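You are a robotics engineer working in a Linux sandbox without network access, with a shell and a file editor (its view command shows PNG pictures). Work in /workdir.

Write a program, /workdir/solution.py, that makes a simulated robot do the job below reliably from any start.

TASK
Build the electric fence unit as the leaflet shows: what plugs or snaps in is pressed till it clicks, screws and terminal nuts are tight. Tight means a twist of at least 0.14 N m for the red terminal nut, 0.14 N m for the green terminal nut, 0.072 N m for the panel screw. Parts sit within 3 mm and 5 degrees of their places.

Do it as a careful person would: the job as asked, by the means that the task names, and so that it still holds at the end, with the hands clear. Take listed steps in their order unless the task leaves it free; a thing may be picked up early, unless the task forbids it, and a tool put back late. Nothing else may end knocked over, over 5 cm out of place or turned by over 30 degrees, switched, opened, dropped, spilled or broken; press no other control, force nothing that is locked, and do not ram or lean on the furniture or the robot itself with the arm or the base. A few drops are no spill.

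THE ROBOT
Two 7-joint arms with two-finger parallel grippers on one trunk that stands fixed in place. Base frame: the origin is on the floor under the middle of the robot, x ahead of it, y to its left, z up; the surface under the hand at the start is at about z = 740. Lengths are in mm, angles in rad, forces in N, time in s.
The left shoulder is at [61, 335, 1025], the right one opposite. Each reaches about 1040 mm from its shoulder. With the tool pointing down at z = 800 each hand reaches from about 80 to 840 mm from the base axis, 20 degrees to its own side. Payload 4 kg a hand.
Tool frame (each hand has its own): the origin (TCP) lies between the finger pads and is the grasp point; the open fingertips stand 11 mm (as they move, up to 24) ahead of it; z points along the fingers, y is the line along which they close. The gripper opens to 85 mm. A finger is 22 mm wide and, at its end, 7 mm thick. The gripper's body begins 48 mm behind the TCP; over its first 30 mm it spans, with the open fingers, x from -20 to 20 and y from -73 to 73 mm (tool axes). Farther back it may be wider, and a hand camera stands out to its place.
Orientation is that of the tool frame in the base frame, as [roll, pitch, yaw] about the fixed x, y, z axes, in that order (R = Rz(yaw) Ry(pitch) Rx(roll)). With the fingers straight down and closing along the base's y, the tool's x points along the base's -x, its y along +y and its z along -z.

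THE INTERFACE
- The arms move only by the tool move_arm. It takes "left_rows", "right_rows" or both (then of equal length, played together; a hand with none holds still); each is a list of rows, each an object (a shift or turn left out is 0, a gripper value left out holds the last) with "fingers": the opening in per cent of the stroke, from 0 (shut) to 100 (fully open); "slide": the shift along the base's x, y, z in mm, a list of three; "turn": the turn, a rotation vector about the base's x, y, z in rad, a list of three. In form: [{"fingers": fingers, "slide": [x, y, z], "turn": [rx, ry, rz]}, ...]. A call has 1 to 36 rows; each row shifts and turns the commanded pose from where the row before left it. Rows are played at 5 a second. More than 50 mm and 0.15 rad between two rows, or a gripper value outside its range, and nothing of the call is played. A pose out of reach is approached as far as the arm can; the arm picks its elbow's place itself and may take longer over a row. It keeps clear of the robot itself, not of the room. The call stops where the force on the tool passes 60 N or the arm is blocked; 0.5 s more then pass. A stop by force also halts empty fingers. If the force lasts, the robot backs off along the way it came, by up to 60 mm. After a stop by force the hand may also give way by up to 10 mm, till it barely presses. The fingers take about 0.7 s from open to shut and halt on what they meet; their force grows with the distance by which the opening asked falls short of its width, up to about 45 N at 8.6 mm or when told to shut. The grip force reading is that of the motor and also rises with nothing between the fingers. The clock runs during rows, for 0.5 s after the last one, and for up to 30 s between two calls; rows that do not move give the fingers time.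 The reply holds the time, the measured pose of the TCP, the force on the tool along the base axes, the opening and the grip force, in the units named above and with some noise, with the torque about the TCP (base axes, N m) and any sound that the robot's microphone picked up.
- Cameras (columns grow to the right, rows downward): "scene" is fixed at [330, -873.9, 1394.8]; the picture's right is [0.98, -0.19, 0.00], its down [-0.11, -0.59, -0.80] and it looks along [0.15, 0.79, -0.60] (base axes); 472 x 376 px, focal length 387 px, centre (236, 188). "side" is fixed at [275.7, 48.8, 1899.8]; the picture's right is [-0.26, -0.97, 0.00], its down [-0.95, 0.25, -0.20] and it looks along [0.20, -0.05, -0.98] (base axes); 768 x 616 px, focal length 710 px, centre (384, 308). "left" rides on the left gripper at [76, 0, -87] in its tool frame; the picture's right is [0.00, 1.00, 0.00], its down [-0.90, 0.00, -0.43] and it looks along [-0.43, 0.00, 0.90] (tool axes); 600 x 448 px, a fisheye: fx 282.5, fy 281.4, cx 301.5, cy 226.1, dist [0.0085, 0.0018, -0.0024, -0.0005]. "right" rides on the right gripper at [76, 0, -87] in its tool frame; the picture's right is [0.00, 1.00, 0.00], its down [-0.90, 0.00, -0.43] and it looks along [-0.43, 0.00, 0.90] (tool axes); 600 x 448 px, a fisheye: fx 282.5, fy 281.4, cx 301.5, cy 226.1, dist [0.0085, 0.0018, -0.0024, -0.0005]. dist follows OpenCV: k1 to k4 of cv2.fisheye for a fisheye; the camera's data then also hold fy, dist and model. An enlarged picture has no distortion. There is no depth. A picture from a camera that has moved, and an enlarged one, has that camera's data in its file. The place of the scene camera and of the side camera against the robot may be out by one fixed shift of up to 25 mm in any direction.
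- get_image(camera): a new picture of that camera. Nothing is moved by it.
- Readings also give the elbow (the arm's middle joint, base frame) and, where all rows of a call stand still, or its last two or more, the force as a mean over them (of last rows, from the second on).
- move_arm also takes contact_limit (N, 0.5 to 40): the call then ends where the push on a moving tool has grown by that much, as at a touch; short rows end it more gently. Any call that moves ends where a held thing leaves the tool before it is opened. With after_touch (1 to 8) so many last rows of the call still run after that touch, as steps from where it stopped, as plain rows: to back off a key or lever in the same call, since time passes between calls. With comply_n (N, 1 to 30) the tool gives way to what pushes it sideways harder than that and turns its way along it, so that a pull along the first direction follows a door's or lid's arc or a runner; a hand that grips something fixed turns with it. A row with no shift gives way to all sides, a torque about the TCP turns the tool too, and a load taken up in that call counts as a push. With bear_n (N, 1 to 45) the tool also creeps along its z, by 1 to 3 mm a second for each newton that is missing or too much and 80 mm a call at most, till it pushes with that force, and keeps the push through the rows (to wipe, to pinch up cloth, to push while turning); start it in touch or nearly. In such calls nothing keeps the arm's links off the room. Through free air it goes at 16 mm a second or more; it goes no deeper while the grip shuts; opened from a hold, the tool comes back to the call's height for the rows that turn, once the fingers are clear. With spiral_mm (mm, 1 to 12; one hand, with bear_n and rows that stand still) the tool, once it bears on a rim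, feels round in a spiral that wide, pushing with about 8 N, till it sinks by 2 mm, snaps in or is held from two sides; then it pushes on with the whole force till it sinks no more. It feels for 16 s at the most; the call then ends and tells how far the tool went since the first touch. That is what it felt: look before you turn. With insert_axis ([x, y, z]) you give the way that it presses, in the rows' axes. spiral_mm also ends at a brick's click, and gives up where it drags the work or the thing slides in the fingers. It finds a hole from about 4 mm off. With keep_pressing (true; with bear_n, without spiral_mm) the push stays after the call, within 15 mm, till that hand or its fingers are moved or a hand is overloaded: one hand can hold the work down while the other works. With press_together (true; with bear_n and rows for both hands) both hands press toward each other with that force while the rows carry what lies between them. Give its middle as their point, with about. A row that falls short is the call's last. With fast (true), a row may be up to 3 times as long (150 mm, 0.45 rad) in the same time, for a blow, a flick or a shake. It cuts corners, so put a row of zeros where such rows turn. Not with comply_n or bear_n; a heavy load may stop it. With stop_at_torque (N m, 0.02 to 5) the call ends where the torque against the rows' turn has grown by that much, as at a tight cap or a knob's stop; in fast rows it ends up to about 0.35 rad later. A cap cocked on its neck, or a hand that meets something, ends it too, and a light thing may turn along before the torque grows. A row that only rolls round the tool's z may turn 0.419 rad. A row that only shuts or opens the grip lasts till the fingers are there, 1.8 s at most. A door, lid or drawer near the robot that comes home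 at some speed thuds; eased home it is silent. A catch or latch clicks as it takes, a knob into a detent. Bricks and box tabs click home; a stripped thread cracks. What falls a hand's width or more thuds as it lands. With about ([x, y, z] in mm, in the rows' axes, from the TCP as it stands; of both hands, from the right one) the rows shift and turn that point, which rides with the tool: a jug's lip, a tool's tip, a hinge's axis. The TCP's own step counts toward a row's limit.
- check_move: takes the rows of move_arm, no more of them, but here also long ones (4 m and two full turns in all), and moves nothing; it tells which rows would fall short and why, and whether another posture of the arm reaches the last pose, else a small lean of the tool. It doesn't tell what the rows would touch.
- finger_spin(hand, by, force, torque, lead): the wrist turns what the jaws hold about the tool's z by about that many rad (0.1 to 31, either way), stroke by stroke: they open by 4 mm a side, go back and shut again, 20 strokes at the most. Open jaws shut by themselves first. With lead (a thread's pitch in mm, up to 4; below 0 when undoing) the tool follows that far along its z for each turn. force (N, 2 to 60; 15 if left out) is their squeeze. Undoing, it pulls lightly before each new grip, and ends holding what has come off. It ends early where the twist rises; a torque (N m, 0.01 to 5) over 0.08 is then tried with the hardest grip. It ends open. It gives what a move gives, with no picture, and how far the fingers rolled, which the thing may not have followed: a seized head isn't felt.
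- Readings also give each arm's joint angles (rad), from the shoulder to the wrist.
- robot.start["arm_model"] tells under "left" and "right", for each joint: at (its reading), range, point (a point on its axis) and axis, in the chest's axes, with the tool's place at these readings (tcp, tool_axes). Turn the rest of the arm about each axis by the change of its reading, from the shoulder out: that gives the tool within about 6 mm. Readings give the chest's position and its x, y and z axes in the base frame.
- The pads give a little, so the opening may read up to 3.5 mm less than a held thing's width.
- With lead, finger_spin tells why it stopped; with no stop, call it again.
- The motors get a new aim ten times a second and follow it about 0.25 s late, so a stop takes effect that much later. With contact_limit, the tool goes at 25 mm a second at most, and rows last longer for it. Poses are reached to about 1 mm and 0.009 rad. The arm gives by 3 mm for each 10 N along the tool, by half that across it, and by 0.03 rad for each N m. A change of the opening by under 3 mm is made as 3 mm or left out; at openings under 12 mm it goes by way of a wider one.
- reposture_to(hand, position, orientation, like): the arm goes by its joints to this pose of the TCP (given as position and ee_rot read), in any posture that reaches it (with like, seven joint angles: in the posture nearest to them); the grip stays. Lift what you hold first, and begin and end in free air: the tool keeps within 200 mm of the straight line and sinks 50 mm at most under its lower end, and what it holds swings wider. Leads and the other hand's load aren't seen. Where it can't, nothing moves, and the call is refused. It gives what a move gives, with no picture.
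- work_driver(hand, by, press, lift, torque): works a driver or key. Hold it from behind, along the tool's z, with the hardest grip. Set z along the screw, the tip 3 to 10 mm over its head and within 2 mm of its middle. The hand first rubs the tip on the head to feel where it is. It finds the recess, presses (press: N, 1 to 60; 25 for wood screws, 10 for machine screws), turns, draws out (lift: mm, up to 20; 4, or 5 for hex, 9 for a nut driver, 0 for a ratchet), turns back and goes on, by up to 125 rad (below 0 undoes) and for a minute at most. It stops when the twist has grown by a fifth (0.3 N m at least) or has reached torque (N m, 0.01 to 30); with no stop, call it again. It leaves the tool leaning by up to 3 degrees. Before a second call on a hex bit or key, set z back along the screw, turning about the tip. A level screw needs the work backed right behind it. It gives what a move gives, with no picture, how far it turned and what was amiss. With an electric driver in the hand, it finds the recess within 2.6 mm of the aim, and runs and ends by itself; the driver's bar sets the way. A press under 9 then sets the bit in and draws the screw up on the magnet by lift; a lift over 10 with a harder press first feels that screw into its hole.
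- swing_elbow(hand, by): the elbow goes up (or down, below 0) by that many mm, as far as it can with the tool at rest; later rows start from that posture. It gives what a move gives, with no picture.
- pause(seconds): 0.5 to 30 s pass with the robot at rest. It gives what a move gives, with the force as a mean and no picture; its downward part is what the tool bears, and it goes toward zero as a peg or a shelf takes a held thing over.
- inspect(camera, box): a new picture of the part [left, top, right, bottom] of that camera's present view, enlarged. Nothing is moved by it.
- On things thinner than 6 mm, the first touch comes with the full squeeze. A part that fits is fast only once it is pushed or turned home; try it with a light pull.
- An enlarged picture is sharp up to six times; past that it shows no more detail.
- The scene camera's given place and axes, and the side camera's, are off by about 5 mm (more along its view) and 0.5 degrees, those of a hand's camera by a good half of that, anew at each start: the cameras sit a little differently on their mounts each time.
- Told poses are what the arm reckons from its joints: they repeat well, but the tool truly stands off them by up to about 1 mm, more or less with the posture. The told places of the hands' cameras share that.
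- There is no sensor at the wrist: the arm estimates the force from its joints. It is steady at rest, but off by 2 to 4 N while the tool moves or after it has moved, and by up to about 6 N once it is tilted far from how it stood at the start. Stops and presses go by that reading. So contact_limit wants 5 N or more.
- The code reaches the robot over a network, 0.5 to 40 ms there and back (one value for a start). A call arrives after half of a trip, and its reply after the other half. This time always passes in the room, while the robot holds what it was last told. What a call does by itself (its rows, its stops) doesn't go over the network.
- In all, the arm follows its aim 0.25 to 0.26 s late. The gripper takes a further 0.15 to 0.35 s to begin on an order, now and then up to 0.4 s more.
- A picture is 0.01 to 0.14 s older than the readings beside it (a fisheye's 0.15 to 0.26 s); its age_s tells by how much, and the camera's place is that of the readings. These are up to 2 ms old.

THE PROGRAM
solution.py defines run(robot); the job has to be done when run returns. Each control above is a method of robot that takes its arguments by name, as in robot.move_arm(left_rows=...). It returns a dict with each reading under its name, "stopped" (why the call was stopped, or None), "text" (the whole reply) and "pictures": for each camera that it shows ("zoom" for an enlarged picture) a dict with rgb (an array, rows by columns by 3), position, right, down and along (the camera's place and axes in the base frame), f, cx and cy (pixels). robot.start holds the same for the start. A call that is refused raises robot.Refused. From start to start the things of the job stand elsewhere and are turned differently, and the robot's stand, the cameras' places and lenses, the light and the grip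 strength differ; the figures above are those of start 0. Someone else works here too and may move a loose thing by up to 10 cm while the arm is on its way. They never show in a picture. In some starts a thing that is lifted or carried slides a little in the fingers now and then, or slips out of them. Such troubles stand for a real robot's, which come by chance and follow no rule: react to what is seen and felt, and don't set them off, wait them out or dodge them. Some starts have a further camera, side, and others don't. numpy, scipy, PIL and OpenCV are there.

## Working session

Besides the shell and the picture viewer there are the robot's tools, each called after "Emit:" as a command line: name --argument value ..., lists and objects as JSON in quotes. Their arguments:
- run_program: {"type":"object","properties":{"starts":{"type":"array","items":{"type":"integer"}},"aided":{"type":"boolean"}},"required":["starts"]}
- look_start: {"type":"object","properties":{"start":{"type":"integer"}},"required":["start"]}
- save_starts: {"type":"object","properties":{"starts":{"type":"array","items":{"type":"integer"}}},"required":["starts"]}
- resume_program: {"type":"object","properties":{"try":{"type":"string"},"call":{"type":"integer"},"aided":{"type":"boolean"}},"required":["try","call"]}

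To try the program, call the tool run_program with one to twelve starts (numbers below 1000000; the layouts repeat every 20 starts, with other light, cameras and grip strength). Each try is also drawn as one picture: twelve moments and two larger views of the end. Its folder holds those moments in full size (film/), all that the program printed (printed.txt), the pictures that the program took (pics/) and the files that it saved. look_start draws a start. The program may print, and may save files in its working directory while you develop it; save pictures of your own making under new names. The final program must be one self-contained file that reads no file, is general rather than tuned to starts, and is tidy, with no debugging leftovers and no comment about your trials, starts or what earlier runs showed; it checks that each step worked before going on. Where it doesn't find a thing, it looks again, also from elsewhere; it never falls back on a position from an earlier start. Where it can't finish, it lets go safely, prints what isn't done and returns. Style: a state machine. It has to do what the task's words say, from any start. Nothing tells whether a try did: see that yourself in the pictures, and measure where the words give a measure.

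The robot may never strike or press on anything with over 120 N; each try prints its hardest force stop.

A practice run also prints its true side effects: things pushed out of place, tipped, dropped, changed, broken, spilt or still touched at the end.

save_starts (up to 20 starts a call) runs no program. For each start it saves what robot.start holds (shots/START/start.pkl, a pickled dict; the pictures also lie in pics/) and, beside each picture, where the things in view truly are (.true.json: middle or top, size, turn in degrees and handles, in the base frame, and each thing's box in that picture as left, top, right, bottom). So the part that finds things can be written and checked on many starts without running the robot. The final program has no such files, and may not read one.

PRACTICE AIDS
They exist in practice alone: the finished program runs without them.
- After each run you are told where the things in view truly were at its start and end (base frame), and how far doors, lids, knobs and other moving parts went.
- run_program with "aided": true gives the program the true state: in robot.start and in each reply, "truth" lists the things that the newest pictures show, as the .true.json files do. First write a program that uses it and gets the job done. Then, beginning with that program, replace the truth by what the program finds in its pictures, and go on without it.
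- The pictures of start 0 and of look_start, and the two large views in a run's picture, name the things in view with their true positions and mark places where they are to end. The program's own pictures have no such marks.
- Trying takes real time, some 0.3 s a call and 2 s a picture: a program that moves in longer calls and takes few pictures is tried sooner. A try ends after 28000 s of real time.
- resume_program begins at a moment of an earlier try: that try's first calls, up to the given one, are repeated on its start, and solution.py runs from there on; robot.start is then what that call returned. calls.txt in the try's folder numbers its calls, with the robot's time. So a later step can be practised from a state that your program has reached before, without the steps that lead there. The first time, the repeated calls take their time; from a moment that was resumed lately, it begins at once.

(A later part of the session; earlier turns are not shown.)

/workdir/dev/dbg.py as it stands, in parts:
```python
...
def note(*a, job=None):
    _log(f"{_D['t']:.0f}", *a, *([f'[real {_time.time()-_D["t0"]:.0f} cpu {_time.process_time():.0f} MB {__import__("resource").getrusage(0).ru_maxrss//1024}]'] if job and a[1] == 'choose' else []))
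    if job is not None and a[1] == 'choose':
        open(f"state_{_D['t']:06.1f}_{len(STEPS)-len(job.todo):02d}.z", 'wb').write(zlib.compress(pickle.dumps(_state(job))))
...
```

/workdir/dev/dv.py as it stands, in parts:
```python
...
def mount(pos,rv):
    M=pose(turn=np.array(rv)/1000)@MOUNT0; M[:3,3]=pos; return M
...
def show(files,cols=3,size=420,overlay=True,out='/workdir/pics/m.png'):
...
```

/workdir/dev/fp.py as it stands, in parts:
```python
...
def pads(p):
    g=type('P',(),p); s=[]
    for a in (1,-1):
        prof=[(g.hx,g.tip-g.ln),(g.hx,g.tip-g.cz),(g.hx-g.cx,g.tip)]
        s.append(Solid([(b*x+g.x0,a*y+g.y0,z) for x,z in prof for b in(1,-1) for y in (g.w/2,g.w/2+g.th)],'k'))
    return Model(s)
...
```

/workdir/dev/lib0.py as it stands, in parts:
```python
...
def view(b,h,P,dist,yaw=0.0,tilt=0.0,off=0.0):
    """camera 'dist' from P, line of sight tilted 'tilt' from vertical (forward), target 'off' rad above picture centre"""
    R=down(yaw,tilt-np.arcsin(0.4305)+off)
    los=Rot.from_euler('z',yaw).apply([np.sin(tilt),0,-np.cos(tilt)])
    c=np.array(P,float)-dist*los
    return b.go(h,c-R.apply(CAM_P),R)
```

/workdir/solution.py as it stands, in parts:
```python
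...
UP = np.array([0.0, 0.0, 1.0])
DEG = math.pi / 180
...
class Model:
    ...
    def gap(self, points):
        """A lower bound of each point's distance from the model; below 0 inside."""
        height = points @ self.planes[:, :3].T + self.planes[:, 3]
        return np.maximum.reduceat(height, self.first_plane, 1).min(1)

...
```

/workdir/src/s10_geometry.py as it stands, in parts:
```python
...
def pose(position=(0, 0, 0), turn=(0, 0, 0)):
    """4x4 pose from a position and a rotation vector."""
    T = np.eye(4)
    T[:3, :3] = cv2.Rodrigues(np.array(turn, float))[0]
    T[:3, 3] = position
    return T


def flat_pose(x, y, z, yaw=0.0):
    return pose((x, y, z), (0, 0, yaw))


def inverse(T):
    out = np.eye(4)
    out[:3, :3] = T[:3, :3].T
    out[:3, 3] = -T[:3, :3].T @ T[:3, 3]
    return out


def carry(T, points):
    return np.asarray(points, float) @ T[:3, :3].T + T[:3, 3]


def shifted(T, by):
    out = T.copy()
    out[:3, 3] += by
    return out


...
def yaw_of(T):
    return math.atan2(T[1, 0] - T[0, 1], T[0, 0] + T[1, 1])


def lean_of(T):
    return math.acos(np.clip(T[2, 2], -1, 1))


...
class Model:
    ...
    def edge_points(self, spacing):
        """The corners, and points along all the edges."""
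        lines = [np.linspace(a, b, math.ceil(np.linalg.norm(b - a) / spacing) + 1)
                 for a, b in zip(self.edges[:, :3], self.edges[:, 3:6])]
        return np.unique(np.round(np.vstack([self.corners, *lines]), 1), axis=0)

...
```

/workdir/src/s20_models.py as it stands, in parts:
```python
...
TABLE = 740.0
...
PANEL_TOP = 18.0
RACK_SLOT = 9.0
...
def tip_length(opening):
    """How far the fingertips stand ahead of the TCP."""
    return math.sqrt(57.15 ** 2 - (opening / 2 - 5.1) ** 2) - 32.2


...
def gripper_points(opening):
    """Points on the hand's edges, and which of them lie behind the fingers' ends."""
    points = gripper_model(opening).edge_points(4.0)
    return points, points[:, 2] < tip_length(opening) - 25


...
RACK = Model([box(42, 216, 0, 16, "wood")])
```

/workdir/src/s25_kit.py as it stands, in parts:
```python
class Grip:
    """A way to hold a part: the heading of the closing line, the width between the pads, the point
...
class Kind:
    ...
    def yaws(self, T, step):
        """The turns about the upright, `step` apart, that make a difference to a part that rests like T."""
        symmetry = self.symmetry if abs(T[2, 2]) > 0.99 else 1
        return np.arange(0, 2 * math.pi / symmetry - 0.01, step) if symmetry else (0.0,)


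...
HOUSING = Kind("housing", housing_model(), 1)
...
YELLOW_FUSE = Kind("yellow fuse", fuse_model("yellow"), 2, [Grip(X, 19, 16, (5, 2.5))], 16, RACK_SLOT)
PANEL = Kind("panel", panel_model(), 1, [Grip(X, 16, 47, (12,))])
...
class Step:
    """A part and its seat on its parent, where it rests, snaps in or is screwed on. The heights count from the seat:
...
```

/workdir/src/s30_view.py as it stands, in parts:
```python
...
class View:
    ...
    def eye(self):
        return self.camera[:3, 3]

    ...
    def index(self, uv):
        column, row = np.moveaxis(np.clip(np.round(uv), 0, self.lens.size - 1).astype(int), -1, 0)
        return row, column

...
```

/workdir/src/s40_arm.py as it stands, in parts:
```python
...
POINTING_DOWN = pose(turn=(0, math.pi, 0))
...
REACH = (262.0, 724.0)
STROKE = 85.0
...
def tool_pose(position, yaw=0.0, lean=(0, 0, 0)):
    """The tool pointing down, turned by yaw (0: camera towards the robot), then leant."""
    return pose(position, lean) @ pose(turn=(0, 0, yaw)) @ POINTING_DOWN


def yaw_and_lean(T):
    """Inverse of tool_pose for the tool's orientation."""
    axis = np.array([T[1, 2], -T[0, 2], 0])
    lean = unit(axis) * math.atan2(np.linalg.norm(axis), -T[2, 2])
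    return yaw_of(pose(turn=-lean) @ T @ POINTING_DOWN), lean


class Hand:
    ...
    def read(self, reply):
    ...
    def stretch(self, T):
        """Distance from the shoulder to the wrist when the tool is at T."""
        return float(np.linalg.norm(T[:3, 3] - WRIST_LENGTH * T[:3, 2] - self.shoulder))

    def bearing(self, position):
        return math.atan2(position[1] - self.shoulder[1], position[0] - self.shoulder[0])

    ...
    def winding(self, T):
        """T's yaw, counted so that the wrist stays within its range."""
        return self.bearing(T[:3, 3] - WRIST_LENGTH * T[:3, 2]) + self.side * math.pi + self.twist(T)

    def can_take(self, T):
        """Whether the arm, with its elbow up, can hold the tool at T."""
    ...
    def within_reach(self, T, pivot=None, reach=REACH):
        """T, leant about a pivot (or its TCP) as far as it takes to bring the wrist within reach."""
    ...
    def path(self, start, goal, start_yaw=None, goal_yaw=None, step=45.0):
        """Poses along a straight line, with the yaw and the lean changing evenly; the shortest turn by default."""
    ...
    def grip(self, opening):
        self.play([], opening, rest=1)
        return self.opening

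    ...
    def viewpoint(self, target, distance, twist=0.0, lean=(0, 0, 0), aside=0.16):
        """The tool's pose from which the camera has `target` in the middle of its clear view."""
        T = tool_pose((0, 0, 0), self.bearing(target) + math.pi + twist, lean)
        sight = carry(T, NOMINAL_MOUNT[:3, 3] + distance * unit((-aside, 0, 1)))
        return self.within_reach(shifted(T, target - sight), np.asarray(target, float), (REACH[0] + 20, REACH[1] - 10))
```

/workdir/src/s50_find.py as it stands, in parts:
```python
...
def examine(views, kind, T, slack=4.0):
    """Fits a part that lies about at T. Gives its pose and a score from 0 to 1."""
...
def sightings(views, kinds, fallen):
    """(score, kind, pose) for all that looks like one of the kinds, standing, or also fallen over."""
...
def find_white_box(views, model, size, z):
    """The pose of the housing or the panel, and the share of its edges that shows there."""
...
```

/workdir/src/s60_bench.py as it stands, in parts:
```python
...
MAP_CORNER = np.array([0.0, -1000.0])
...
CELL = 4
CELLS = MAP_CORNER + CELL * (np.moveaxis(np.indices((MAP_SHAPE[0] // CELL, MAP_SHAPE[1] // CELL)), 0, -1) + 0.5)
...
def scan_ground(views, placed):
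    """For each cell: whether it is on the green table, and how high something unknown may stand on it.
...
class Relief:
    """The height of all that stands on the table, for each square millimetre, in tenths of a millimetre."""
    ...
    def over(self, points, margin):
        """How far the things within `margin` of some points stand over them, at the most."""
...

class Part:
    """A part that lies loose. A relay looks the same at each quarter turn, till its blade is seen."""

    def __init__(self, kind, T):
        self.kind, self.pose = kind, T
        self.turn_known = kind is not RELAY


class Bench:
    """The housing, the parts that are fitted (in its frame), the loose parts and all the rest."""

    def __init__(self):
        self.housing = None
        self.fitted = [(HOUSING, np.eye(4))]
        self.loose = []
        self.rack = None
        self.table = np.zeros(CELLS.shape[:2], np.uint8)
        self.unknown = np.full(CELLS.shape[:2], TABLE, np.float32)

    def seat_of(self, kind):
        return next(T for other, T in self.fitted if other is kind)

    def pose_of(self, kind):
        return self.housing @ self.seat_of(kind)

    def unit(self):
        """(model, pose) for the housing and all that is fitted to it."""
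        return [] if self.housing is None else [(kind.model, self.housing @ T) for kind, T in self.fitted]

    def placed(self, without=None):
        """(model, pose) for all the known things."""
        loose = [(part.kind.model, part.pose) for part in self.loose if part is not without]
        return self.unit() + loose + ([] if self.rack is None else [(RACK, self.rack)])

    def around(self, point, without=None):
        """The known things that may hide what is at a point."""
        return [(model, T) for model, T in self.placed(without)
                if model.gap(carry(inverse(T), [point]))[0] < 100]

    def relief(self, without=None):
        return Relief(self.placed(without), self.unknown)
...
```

```bash
cd /workdir && mkdir -p old && cp -r src old/src_1330 && python3 - <<'EOF'
s=open('src/s60_bench.py').read()
i=s.index('class Part:')
s=s[:i]+'''class Part:
    """A part that lies loose. It is not `sure` while it may have fallen over unseen."""

    def __init__(self, kind, T, sure):
        self.kind, self.pose, self.sure = kind, T, sure

    @property
    def middle(self):
        return carry(self.pose, self.kind.model.middle)

    @property
    def fallen(self):
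        return lean_of(self.pose) > 0.5


class Bench:
    """The housing, the parts that are fitted (in its frame), the loose parts and all the rest."""

    def __init__(self):
        self.housing = None
        self.fitted = [(HOUSING, np.eye(4))]
        self.loose = []
        self.lost = []
        self.rack = None
        self.table = np.zeros(CELLS.shape[:2], np.uint8)
        self.unknown = np.full(CELLS.shape[:2], TABLE, np.float32)

    def seat_of(self, kind):
        return next(T for other, T in self.fitted if other is kind)

    def pose_of(self, kind):
        return self.housing @ self.seat_of(kind)

    def unit(self):
        """(model, pose) for the housing and all that is fitted to it."""
        return [] if self.housing is None else [(kind.model, self.housing @ T) for kind, T in self.fitted]

    def placed(self, without=None):
        """(model, pose) for all the known things."""
        loose = [(part.kind.model, part.pose) for part in self.loose if part is not without]
        return self.unit() + loose + ([] if self.rack is None else [(RACK, self.rack)])

    def around(self, part):
        """The known things that may hide a part."""
        return [(model, T) for model, T in self.placed(part) if model.gap(carry(inverse(T), [part.middle]))[0] < 100]

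    def relief(self, without=None, lowest=0):
        """The relief without one loose part, and without the unknown things that are lower than `lowest`."""
        return Relief(self.placed(without), np.where(self.unknown > TABLE + lowest, self.unknown, TABLE))

    def lose(self, part):
        """Notes that a part is not where it was thought to be."""
        self.loose.remove(part)
        self.lost.append(part)

    def doubt(self, part):
        """What speaks against a sighting: something else has stood there before, or it was looked for there in vain."""
        i, j = np.clip((part.middle[:2] - MAP_CORNER) // CELL, 0, np.subtract(self.unknown.shape, 1)).astype(int)
        in_vain = sum(other.kind is part.kind and np.linalg.norm(other.middle - part.middle) < 12 for other in self.lost)
        return 0.15 * (self.unknown[i, j] > TABLE) + 0.1 * in_vain

    def find_parts(self, views, wanted, fallen):
        """Adds the missing parts that show in the views. `wanted` lists a kind for each part that is yet to be fitted."""
        def missing(kind):
            return wanted.count(kind) > sum(part.kind is kind for part in self.loose)

        views = [view.behind(self.unit()) for view in views]
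        if missing(PANEL):
            T, share = find_white_box(views, PANEL.model, (178, 248), PANEL_TOP)
            if share > 0.4:
                self.loose.append(Part(PANEL, T, True))
        views = [view.behind([(PANEL.model, part.pose) for part in self.loose if part.kind is PANEL]) for view in views]
        kinds = [kind for kind in dict.fromkeys(wanted) if missing(kind) and kind is not PANEL]
        found = [(score, Part(kind, T, not fallen)) for score, kind, T in sightings(views, kinds, fallen) if score > 0.33]
        for score, part in sorted(found, key=lambda one: self.doubt(one[1]) - one[0]):
            taken = any(other.kind.model.gap(carry(inverse(other.pose), [part.middle]))[0] < 4 for other in self.loose)
            #D note('sighting', part.kind.name, part.middle, round(lean_of(part.pose) / DEG), round(score, 2), 'doubt', self.doubt(part), 'taken' if taken else '') if fallen else None
            if missing(part.kind) and not taken:
                self.loose.append(part)
                #D note('stock', part.kind.name, part.pose[:3, 3], round(yaw_of(part.pose) / DEG), round(lean_of(part.pose) / DEG), round(score, 2))
                if part.kind is YELLOW_FUSE and not fallen:
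                    self.rack = shifted(part.pose, -RACK_SLOT * UP)

    def take_stock(self, views, wide_views, wanted):
        """Notes all that a survey's views show. Once the table has been surveyed, parts may also have fallen over."""
        for part in list(self.loose):
            if part.kind is PANEL or examine([view.behind(self.unit()) for view in views], part.kind, part.pose)[1] < 0.3:
                self.loose.remove(part)
        self.find_parts(views, wanted, self.table.any())
        self.table, self.unknown = scan_ground(views + wide_views, self.placed())

    def free_spots(self, relief, radius):
        """(place, room) for places on the green table that have more room round them than `radius`."""
        clear = (relief.widened[0][::CELL, ::CELL] <= 10 * (TABLE + 1)) & (self.table > 0)
        room = CELL * cv2.distanceTransform(clear.astype(np.uint8), cv2.DIST_L2, 3)[::5, ::5]
        return list(zip(CELLS[::5, ::5][room > radius], room[room > radius]))
'''
open('src/s60_bench.py','w').write(s)
EOF
cat > src/s70_plan.py <<'EOF'
# ----------------------------------------------------------------------------
# Choosing a hand and a grasp
# ----------------------------------------------------------------------------

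TOP_PITCHES = (0, 6, -6, 12, -12, 20, -20, 30, -30, 40, -40)
SIDE_PITCHES = (180, *(sign * pitch for pitch in (35, 45, 55, 70, 90, 125, 135, 145) for sign in (1, -1)))
OPEN_TO_TAKE = 8.0
OPEN_TO_LEAVE = 5.0
STOPOVER_COST = 15.0
# Room beside the hand, room under it, and what it costs to have no more than that.
MARGINS = ((6, 3.0, 0.0), (3, 2.0, 1.5), (1, 1.0, 5.0))


def clearance_cost(relief, T, opening):
    """The cost of how near the hand, at pose T, comes to the things beside it; None where it hits them."""
    points, behind = gripper_points(opening)
    points = carry(T, points)
    for beside, under, cost in MARGINS:
        if relief.over(points - np.where(behind, under, 0.4)[:, None] * UP, beside) <= 0:
            return cost
    return None


class Grasp:
    """The tool's pose in a part's frame, and the width between the pads."""

    def __init__(self, tool, width, cost):
        self.tool, self.width, self.cost = tool, width, cost


def vary_grip(kind, grip, pitches, offsets, cost):
    """The grasps that a grip allows at which nothing but the pads touches the part."""
    flips = (0, math.pi) if kind.symmetry == 1 else (0,)
    for (rank, depth), pitch, offset, flip in itertools.product(enumerate(grip.depths), pitches, offsets, flips):
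        tool = (flat_pose(*grip.point, grip.heading - math.pi / 2 + flip) @ pose(turn=(0, pitch * DEG, 0))
                @ POINTING_DOWN @ pose((offset, 0, depth - tip_length(grip.width))))
        gaps = [kind.model.gap(carry(tool, gripper_points(grip.width + more)[0])).min() for more in (3, OPEN_TO_TAKE)]
        if gaps[0] > 0.8 and gaps[1] > 1.5:
            yield Grasp(tool, grip.width, cost + 0.8 * rank + abs(offset) / 5)


@functools.lru_cache(None)
def top_grasps(kind):
    return [grasp for choice, grip in enumerate(kind.grips) for grasp in vary_grip(kind, grip, TOP_PITCHES, (0, 6, -6), 0.5 * choice)]


@functools.lru_cache(None)
def side_grasps(kind):
    """Grasps at the waist, across the way in which the part has fallen, by which it can be tipped up again."""
    grips = [Grip(heading + math.pi / 2, round(kind.size[int(heading == X)], 1), kind.waist, (7, 4, 2)) for heading in kind.headings]
    return [grasp for grip in grips for grasp in vary_grip(kind, grip, SIDE_PITCHES, (0, 4, -4, 7, -7), 1)]


class Plan:
    """Which hand takes a part by which grasp, from which pose of it to which, for which step."""

    def __init__(self, hand, grasp, start, goal, step, cost):
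        self.hand, self.grasp, self.start, self.goal, self.step, self.cost = hand, grasp, start, goal, step, cost

    def route(self):
        """The tool's way, roughly, from where it is now."""
        hand, poses = self.hand, []
        last, yaw = hand.pose, hand.yaw
        for T in (self.start @ self.grasp.tool, self.goal @ self.grasp.tool):
            above = hand.within_reach(shifted(T, 100 * UP))
            poses += hand.path(last, above, yaw, hand.winding(above))[::-1][::4][::-1] + [T, above]
            last, yaw = above, hand.winding(above)
        return poses


def plans_between(starts, goals, step=None):
    """The plans that join two sets of holds, the best first."""
    plans = [Plan(*key, start, goals[key][1], step, key[1].cost + cost + goals[key][0])
             for key, (cost, start) in starts.items() if key in goals]
    return sorted(plans, key=lambda plan: plan.cost)


def cost_between(starts, goals):
    return min((key[1].cost + cost + goals[key][0] for key, (cost, _) in starts.items() if key in goals), default=math.inf)


class Planner:
    """Finds the ways to bring a loose part to its seat."""

    def __init__(self, hands, bench, relief, part):
        self.hands, self.bench, self.relief, self.part, self.kind = hands, bench, relief, part, part.kind
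        self.grasps = top_grasps(part.kind) + (side_grasps(part.kind) if part.fallen else [])
        self.takes = self.holds(part.pose)

    def holds(self, T, opening=OPEN_TO_TAKE, lift=20.0, steepest=61.0):
        """The ways to hold the part at pose T and to raise it straight by `lift`: for each (hand, grasp)
        the cost and the pose, of those that are the same for this part, to take it by."""
        found = {}
        for grasp, turn in itertools.product(self.grasps, self.kind.turns):
            tool = T @ turn @ grasp.tool
            lean = math.acos(np.clip(-tool[2, 2], -1, 1)) / DEG
            if abs(tool[2, 1]) > 0.1 or lean > steepest:
                continue
            hands = [hand for hand in self.hands if hand.can_take(tool) and hand.can_take(shifted(tool, lift * UP))]
            cost = clearance_cost(self.relief, tool, grasp.width + opening) if hands else None
            for hand in hands if cost is not None else ():
                strain = cost + lean / 14 * (1 + (lean / 50) ** 2) + 0.08 * hand.twist(tool) ** 2 + (hand.stretch(tool) / REACH[1]) ** 8
                if strain < found.get((hand, grasp), (math.inf,))[0]:
                    found[hand, grasp] = (strain, T @ turn)
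        return found

    def seat_holds(self, step):
        """The ways to hold the part where it is let go over its seat."""
        found = {}
        for rank, height in enumerate(step.let_go):
            T = shifted(self.bench.pose_of(step.parent) @ step.seat, height * UP)
            for key, (cost, goal) in self.holds(T, OPEN_TO_LEAVE, step.hover - height + 5, step.steepest).items():
                if cost + 2.5 * rank < found.get(key, (math.inf,))[0]:
                    found[key] = (cost + 2.5 * rank, goal)
        return found

    def table_steps(self, crews, rests, most=6):
        """For some free places of the table that both crews of hands reach well, the best first:
        steps that set the part down there, resting and turned in various ways."""
        def awkwardness(spot, room):
            T = tool_pose((*spot, TABLE + 40))
            return max(min(abs(hand.stretch(T) - 480) for hand in crew) for crew in crews) - 3 * self.part.fallen * min(room, 90)

        model, tried = self.kind.model, []
        poses = [flat_pose(0, 0, 0, yaw) @ rest for rest in rests for yaw in self.kind.yaws(rest, math.pi / 4)]
        poses = [shifted(T, carry(T, model.middle) * (-1, -1, 0)) for T in poses]
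        outline = model.edge_points(6.0)
        spots = self.bench.free_spots(self.relief, self.kind.size[:2].min() / 2 + 25)
        for spot, _ in sorted(spots, key=lambda spot: awkwardness(*spot)):
            if len(tried) < most and all(np.linalg.norm(spot - other) > 60 for other in tried):
                seats = [shifted(T, (*spot, 0)) for T in poses]
                steps = [Step(self.kind, None, seat, 0, 25) for seat in seats if self.relief.over(carry(seat, outline), 12) <= 1]
                if steps:
                    tried.append(spot)
                    yield steps

    def stopovers(self, seats):
        """Plans to free places of the table from which the part can go on to its seat, if need be by being
        tipped further up there. A part that has fallen may be laid on its side, too."""
        rests = [flat_pose(0, 0, TABLE)]
        if self.part.fallen:
            lying = [rest for rest in self.kind.rests if abs(lean_of(rest) - math.pi / 2) < 0.3]
            rests = lying if self.kind.rests[0][2, 3] > TABLE else rests + lying
        for steps in self.table_steps([{hand for hand, _ in holds} for holds in (self.takes, seats)], rests):
            there = {step: self.holds(step.seat) for step in steps}
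            to_go = {step: cost_between(there[step], seats) for step in steps}
            for _ in range(2):
                to_go = {step: min(to_go[step], *(STOPOVER_COST + cost_between(there[step], there[other]) + to_go[other] for other in steps))
                         for step in steps}
            plans = [plan for step in steps if to_go[step] < math.inf for plan in plans_between(self.takes, there[step], step)[:2]]
            yield from sorted(plans, key=lambda plan: plan.cost + to_go[plan.step])[:4]

    def plans(self, step, dislike):
        """The plans for a step, the best first: to the seat at one go, then by way of a stopover."""
        seats = self.seat_holds(step)
        direct = plans_between(self.takes, seats, step)
        #D note('  holds', len(self.takes), len(seats), len(direct))
        yield from sorted(direct, key=lambda plan: plan.cost + dislike(plan))[:8]
        if self.takes and seats:
            yield from self.stopovers(seats)


def slant_viewpoints(hands, relief, target, slant):
    """(hand, pose) pairs, the best first, from which a camera has a clear view of a point at about this slant."""
    found = []
    for distance, hand, twist in itertools.product((220, 280, 340), hands, np.arange(-7, 8) * 0.37):
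        azimuth = hand.bearing(target) + twist
        T = hand.viewpoint(target, distance, twist, (1.12 - slant) * np.array([-math.sin(azimuth), math.cos(azimuth), 0]), 0.42)
        way = unit(carry(T, hand.mount[:3, 3]) - target)
        if abs(math.asin(way[2]) - slant) < 0.36 * slant and hand.can_take(T):
            sight = target + way * np.arange(15, distance, 3)[:, None]
            if relief.over(sight, 6) < 0 and relief.over(carry(T, gripper_points(STROKE)[0]), 12) < -10:
                found.append((distance / 100 + abs(abs(twist) - 1.7) + hands.index(hand) * 3, hand, T))
    return [(hand, T) for _, hand, T in sorted(found, key=lambda option: option[0])]


def pushing_poses(hands, relief, point):
    """(hand, pose) pairs, the best first, at which the shut fingertips lie on a point and are clear of all else."""
    found = []
    for hand, twist in itertools.product(hands, np.arange(-10, 11) * 0.26):
        T = tool_pose(point + tip_length(0) * UP, hand.bearing(point) + math.pi + twist)
        T = hand.within_reach(T, point, (REACH[0], REACH[1] - 15))
        cost = clearance_cost(relief, T, 0)
        if cost is not None and hand.can_take(T):
            found.append((cost + 20 * np.linalg.norm(yaw_and_lean(T)[1]) + 0.1 * twist ** 2 + hands.index(hand), hand, T))
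    return [(hand, T) for _, hand, T in sorted(found, key=lambda option: option[0])]
EOF
```

```text
(no output)
```

```bash
cd /workdir && python3 - <<'EOF'
import glob,re,collections
rows=collections.defaultdict(list); ver=collections.defaultdict(list); pr=collections.defaultdict(list)
for f in sorted(glob.glob('runs/02[45]_start*/log.txt')):
    kind=None; s=None
    for l in open(f):
        if l.startswith('      ~'): continue
        m=re.search(r'== (\w+) ([a-z ]+?)( \[|$)',l.strip())
        if m: kind=m.group(2)
        t=l.split()
        if len(t)>2 and t[1]=='sight': s=float(t[-1])
        if len(t)>2 and t[1]=='hover': rows[kind].append((s,float(t[-1])))
        if len(t)>2 and t[1]=='verify': ver[kind].append(re.sub(r'\s+',' ',l[l.index('['):l.index(']')+1])+t[-1])
        if len(t)>2 and t[1] in('pressed',): pr[kind].append(t[2]+'/'+t[3])
        if 'panel felt' in l: pr['felt'].append(t[-1])
for k,v in rows.items(): print(k,' '.join(f'{a:.2f}>{b:.2f}' for a,b in v))
for k in ('panel','board','battery','siren'): print(k,*ver[k])
for k,v in pr.items(): print(k,*v)
EOF
grep -h "spin" runs/024_start20/log.txt | grep -v '~' | head -30
```

```text
transformer 0.92>0.89 0.81>0.90 0.82>0.84 0.90>0.82 0.91>0.00 0.88>0.90 0.99>0.96
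capacitor 0.95>0.89 0.85>0.90 0.96>0.93 0.82>0.85 0.88>0.88 0.89>0.97
battery 0.83>0.87 0.91>0.82 0.91>0.97 0.88>0.86 0.78>0.89 0.82>0.82
board 0.53>0.46 0.49>0.52 0.45>0.54 0.56>0.50 0.55>0.50 0.51>0.50
siren 0.85>0.81 0.88>0.83 0.91>0.76 0.86>0.79 0.88>0.77 0.84>0.76
relay 0.81>0.84 0.90>0.00 0.74>0.50 0.84>0.99 0.92>0.98 0.88>0.98 0.83>0.99
yellow fuse 0.91>0.94
panel 0.93>0.73 0.84>0.77 0.82>0.71 0.93>0.75 0.92>0.77
screw 0.81>0.80 0.81>0.79 0.77>0.76 0.79>0.80 0.78>0.76 0.86>0.83 0.77>0.81 0.80>0.82 0.75>0.79 0.72>0.75
red rocker 0.80>0.94 0.90>0.96 0.75>0.93 0.72>0.92 0.84>0.91
black rocker 0.92>0.76 0.85>0.95 0.89>0.97 0.85>0.94 0.88>0.93 0.85>0.95 0.95>0.88 0.86>0.95 0.77>0.84 0.84>0.81 0.84>0.92 0.75>0.91 0.89>0.87 0.85>0.89
knob 0.95>0.84 0.91>0.69 0.96>0.72 0.87>0.69
lamp 0.93>0.87 0.90>0.80 0.93>0.91 0.91>0.92
display 0.87>0.82 0.91>0.95 0.92>0.93 0.90>0.91
red nut 0.92>0.91 0.89>0.91 0.92>0.95 0.94>0.94
green nut 0.94>0.95 0.83>0.95 0.95>0.98 0.89>0.95
panel [ 0.09 -0.41 0.46]0.95 [ 0.69 0.29 -0.36]0.99 [ 0.17 -0.28 0.02]0.97 [0.02 0.31 0.26]0.87 [-1.4 0.7 0.29]0.9
board [ 0.41 -0.01 -0.53]0.84 [-0.27 0.32 -0.54]0.85 [ 0.52 0.17 -0.4 ]0.88 [ 0.57 0.16 -0.76]0.89 [ 0.89 -0.13 -1.19]0.85 [ 0.12 0.51 -0.54]0.89
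battery [ 0.06 2.03 -0.55]0.98 [-1.46 2.97 -0.55]0.95 [-0.27 1.13 -0.45]0.98 [-0.36 -0.17 -0.78]0.99 [ 0.24 -0.32 -0.37]0.97 [ 0.22 -0.36 -0.39]0.96
siren [ 0.42 -0.53 -0.62]0.95 [ 0.48 0.87 -0.41]0.97 [-0.42 -0.56 -0.74]0.99 [ 0.52 -0.33 -0.37]0.92 [ 0.85 0.31 -0.93]0.96 [ 0.1 -0.29 -0.82]0.98
transformer -0.7/0 -0.9/0 -0.8/0 -1.0/0 -1.0/0
capacitor -0.3/0 0.9/0 0.4/0 -0.6/0 -0.3/0
battery -1.6/0 -1.1/0 -1.3/0 -1.2/0 -1.4/0 -2.2/0
board -0.8/0 -0.2/0 -0.5/0 -0.7/0 -1.0/0 -0.6/0
siren -7.2/0 -7.1/0
relay 0.2/1 3.2/0 2.6/0 0.0/0 -2.9/0 -3.5/0 -6.8/0 0.2/1 -0.4/1 -0.4/1 0.2/1
red fuse -0.5/1 -2.0/1 -2.2/1 -2.0/1 -2.0/1
yellow fuse -0.5/1 -1.2/1 -2.2/1 -1.3/1 -3.0/1
panel 0.3/0 -0.3/0 0.1/0 -0.1/0 5.1/0 4.9/0 3.5/0 2.4/0
screw 0.4/0 0.5/0 0.1/0 7.7/0 1.3/0 0.2/0 0.0/0 0.8/0 1.1/0 0.9/0 1.2/0
felt 1.6 1.7 1.5
red rocker 0.6/1 -0.5/1 0.5/1 0.9/1
black rocker 0.2/1 0.4/1 0.0/1 0.0/1 0.5/1 -0.4/1 -0.3/1 0.2/1 0.9/1 0.9/1 1.6/1 3.2/0 3.3/0 2.3/1
knob 0.4/1 -4.7/1 -5.4/1 -1.3/1
lamp -0.6/1 -1.1/1 -0.6/1 0.4/1
display 0.4/1 0.3/1 0.6/1 0.6/1
red nut -1.0/0 -1.2/0 -0.9/0 -0.5/0
green nut 0.1/0 -0.1/0 -0.9/0 -0.0/0
742   spin 0.8 15.359 15.4 over lowest 1.0
813   spin 0.33 15.882 31.2 over lowest -0.2
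871   spin 0.02 6.109 37.4 over lowest -0.5
882   spin 0.02 0.035 37.4 over lowest -0.3
988   spin 0.8 15.882 15.9 over lowest 1.2
1059   spin 0.4 15.708 31.6 over lowest -0.1
1106   spin 0.02 6.301 37.9 over lowest -0.4
1118   spin 0.02 0.035 37.9 over lowest -0.3
1491   spin 1.0 15.708 15.7 over lowest 3.9
1550   spin 1.0 12.566 28.3 over lowest 2.6
1604   spin 0.85 8.762 37.0 over lowest 1.9
1616   spin 0.62 0.035 37.1 over lowest 2.1
1722   spin 1.0 15.708 15.7 over lowest 4.5
1782   spin 1.0 12.566 28.3 over lowest 3.5
1835   spin 1.0 8.762 37.0 over lowest 2.9
1848   spin 0.96 0.035 37.1 over lowest 3.2
```

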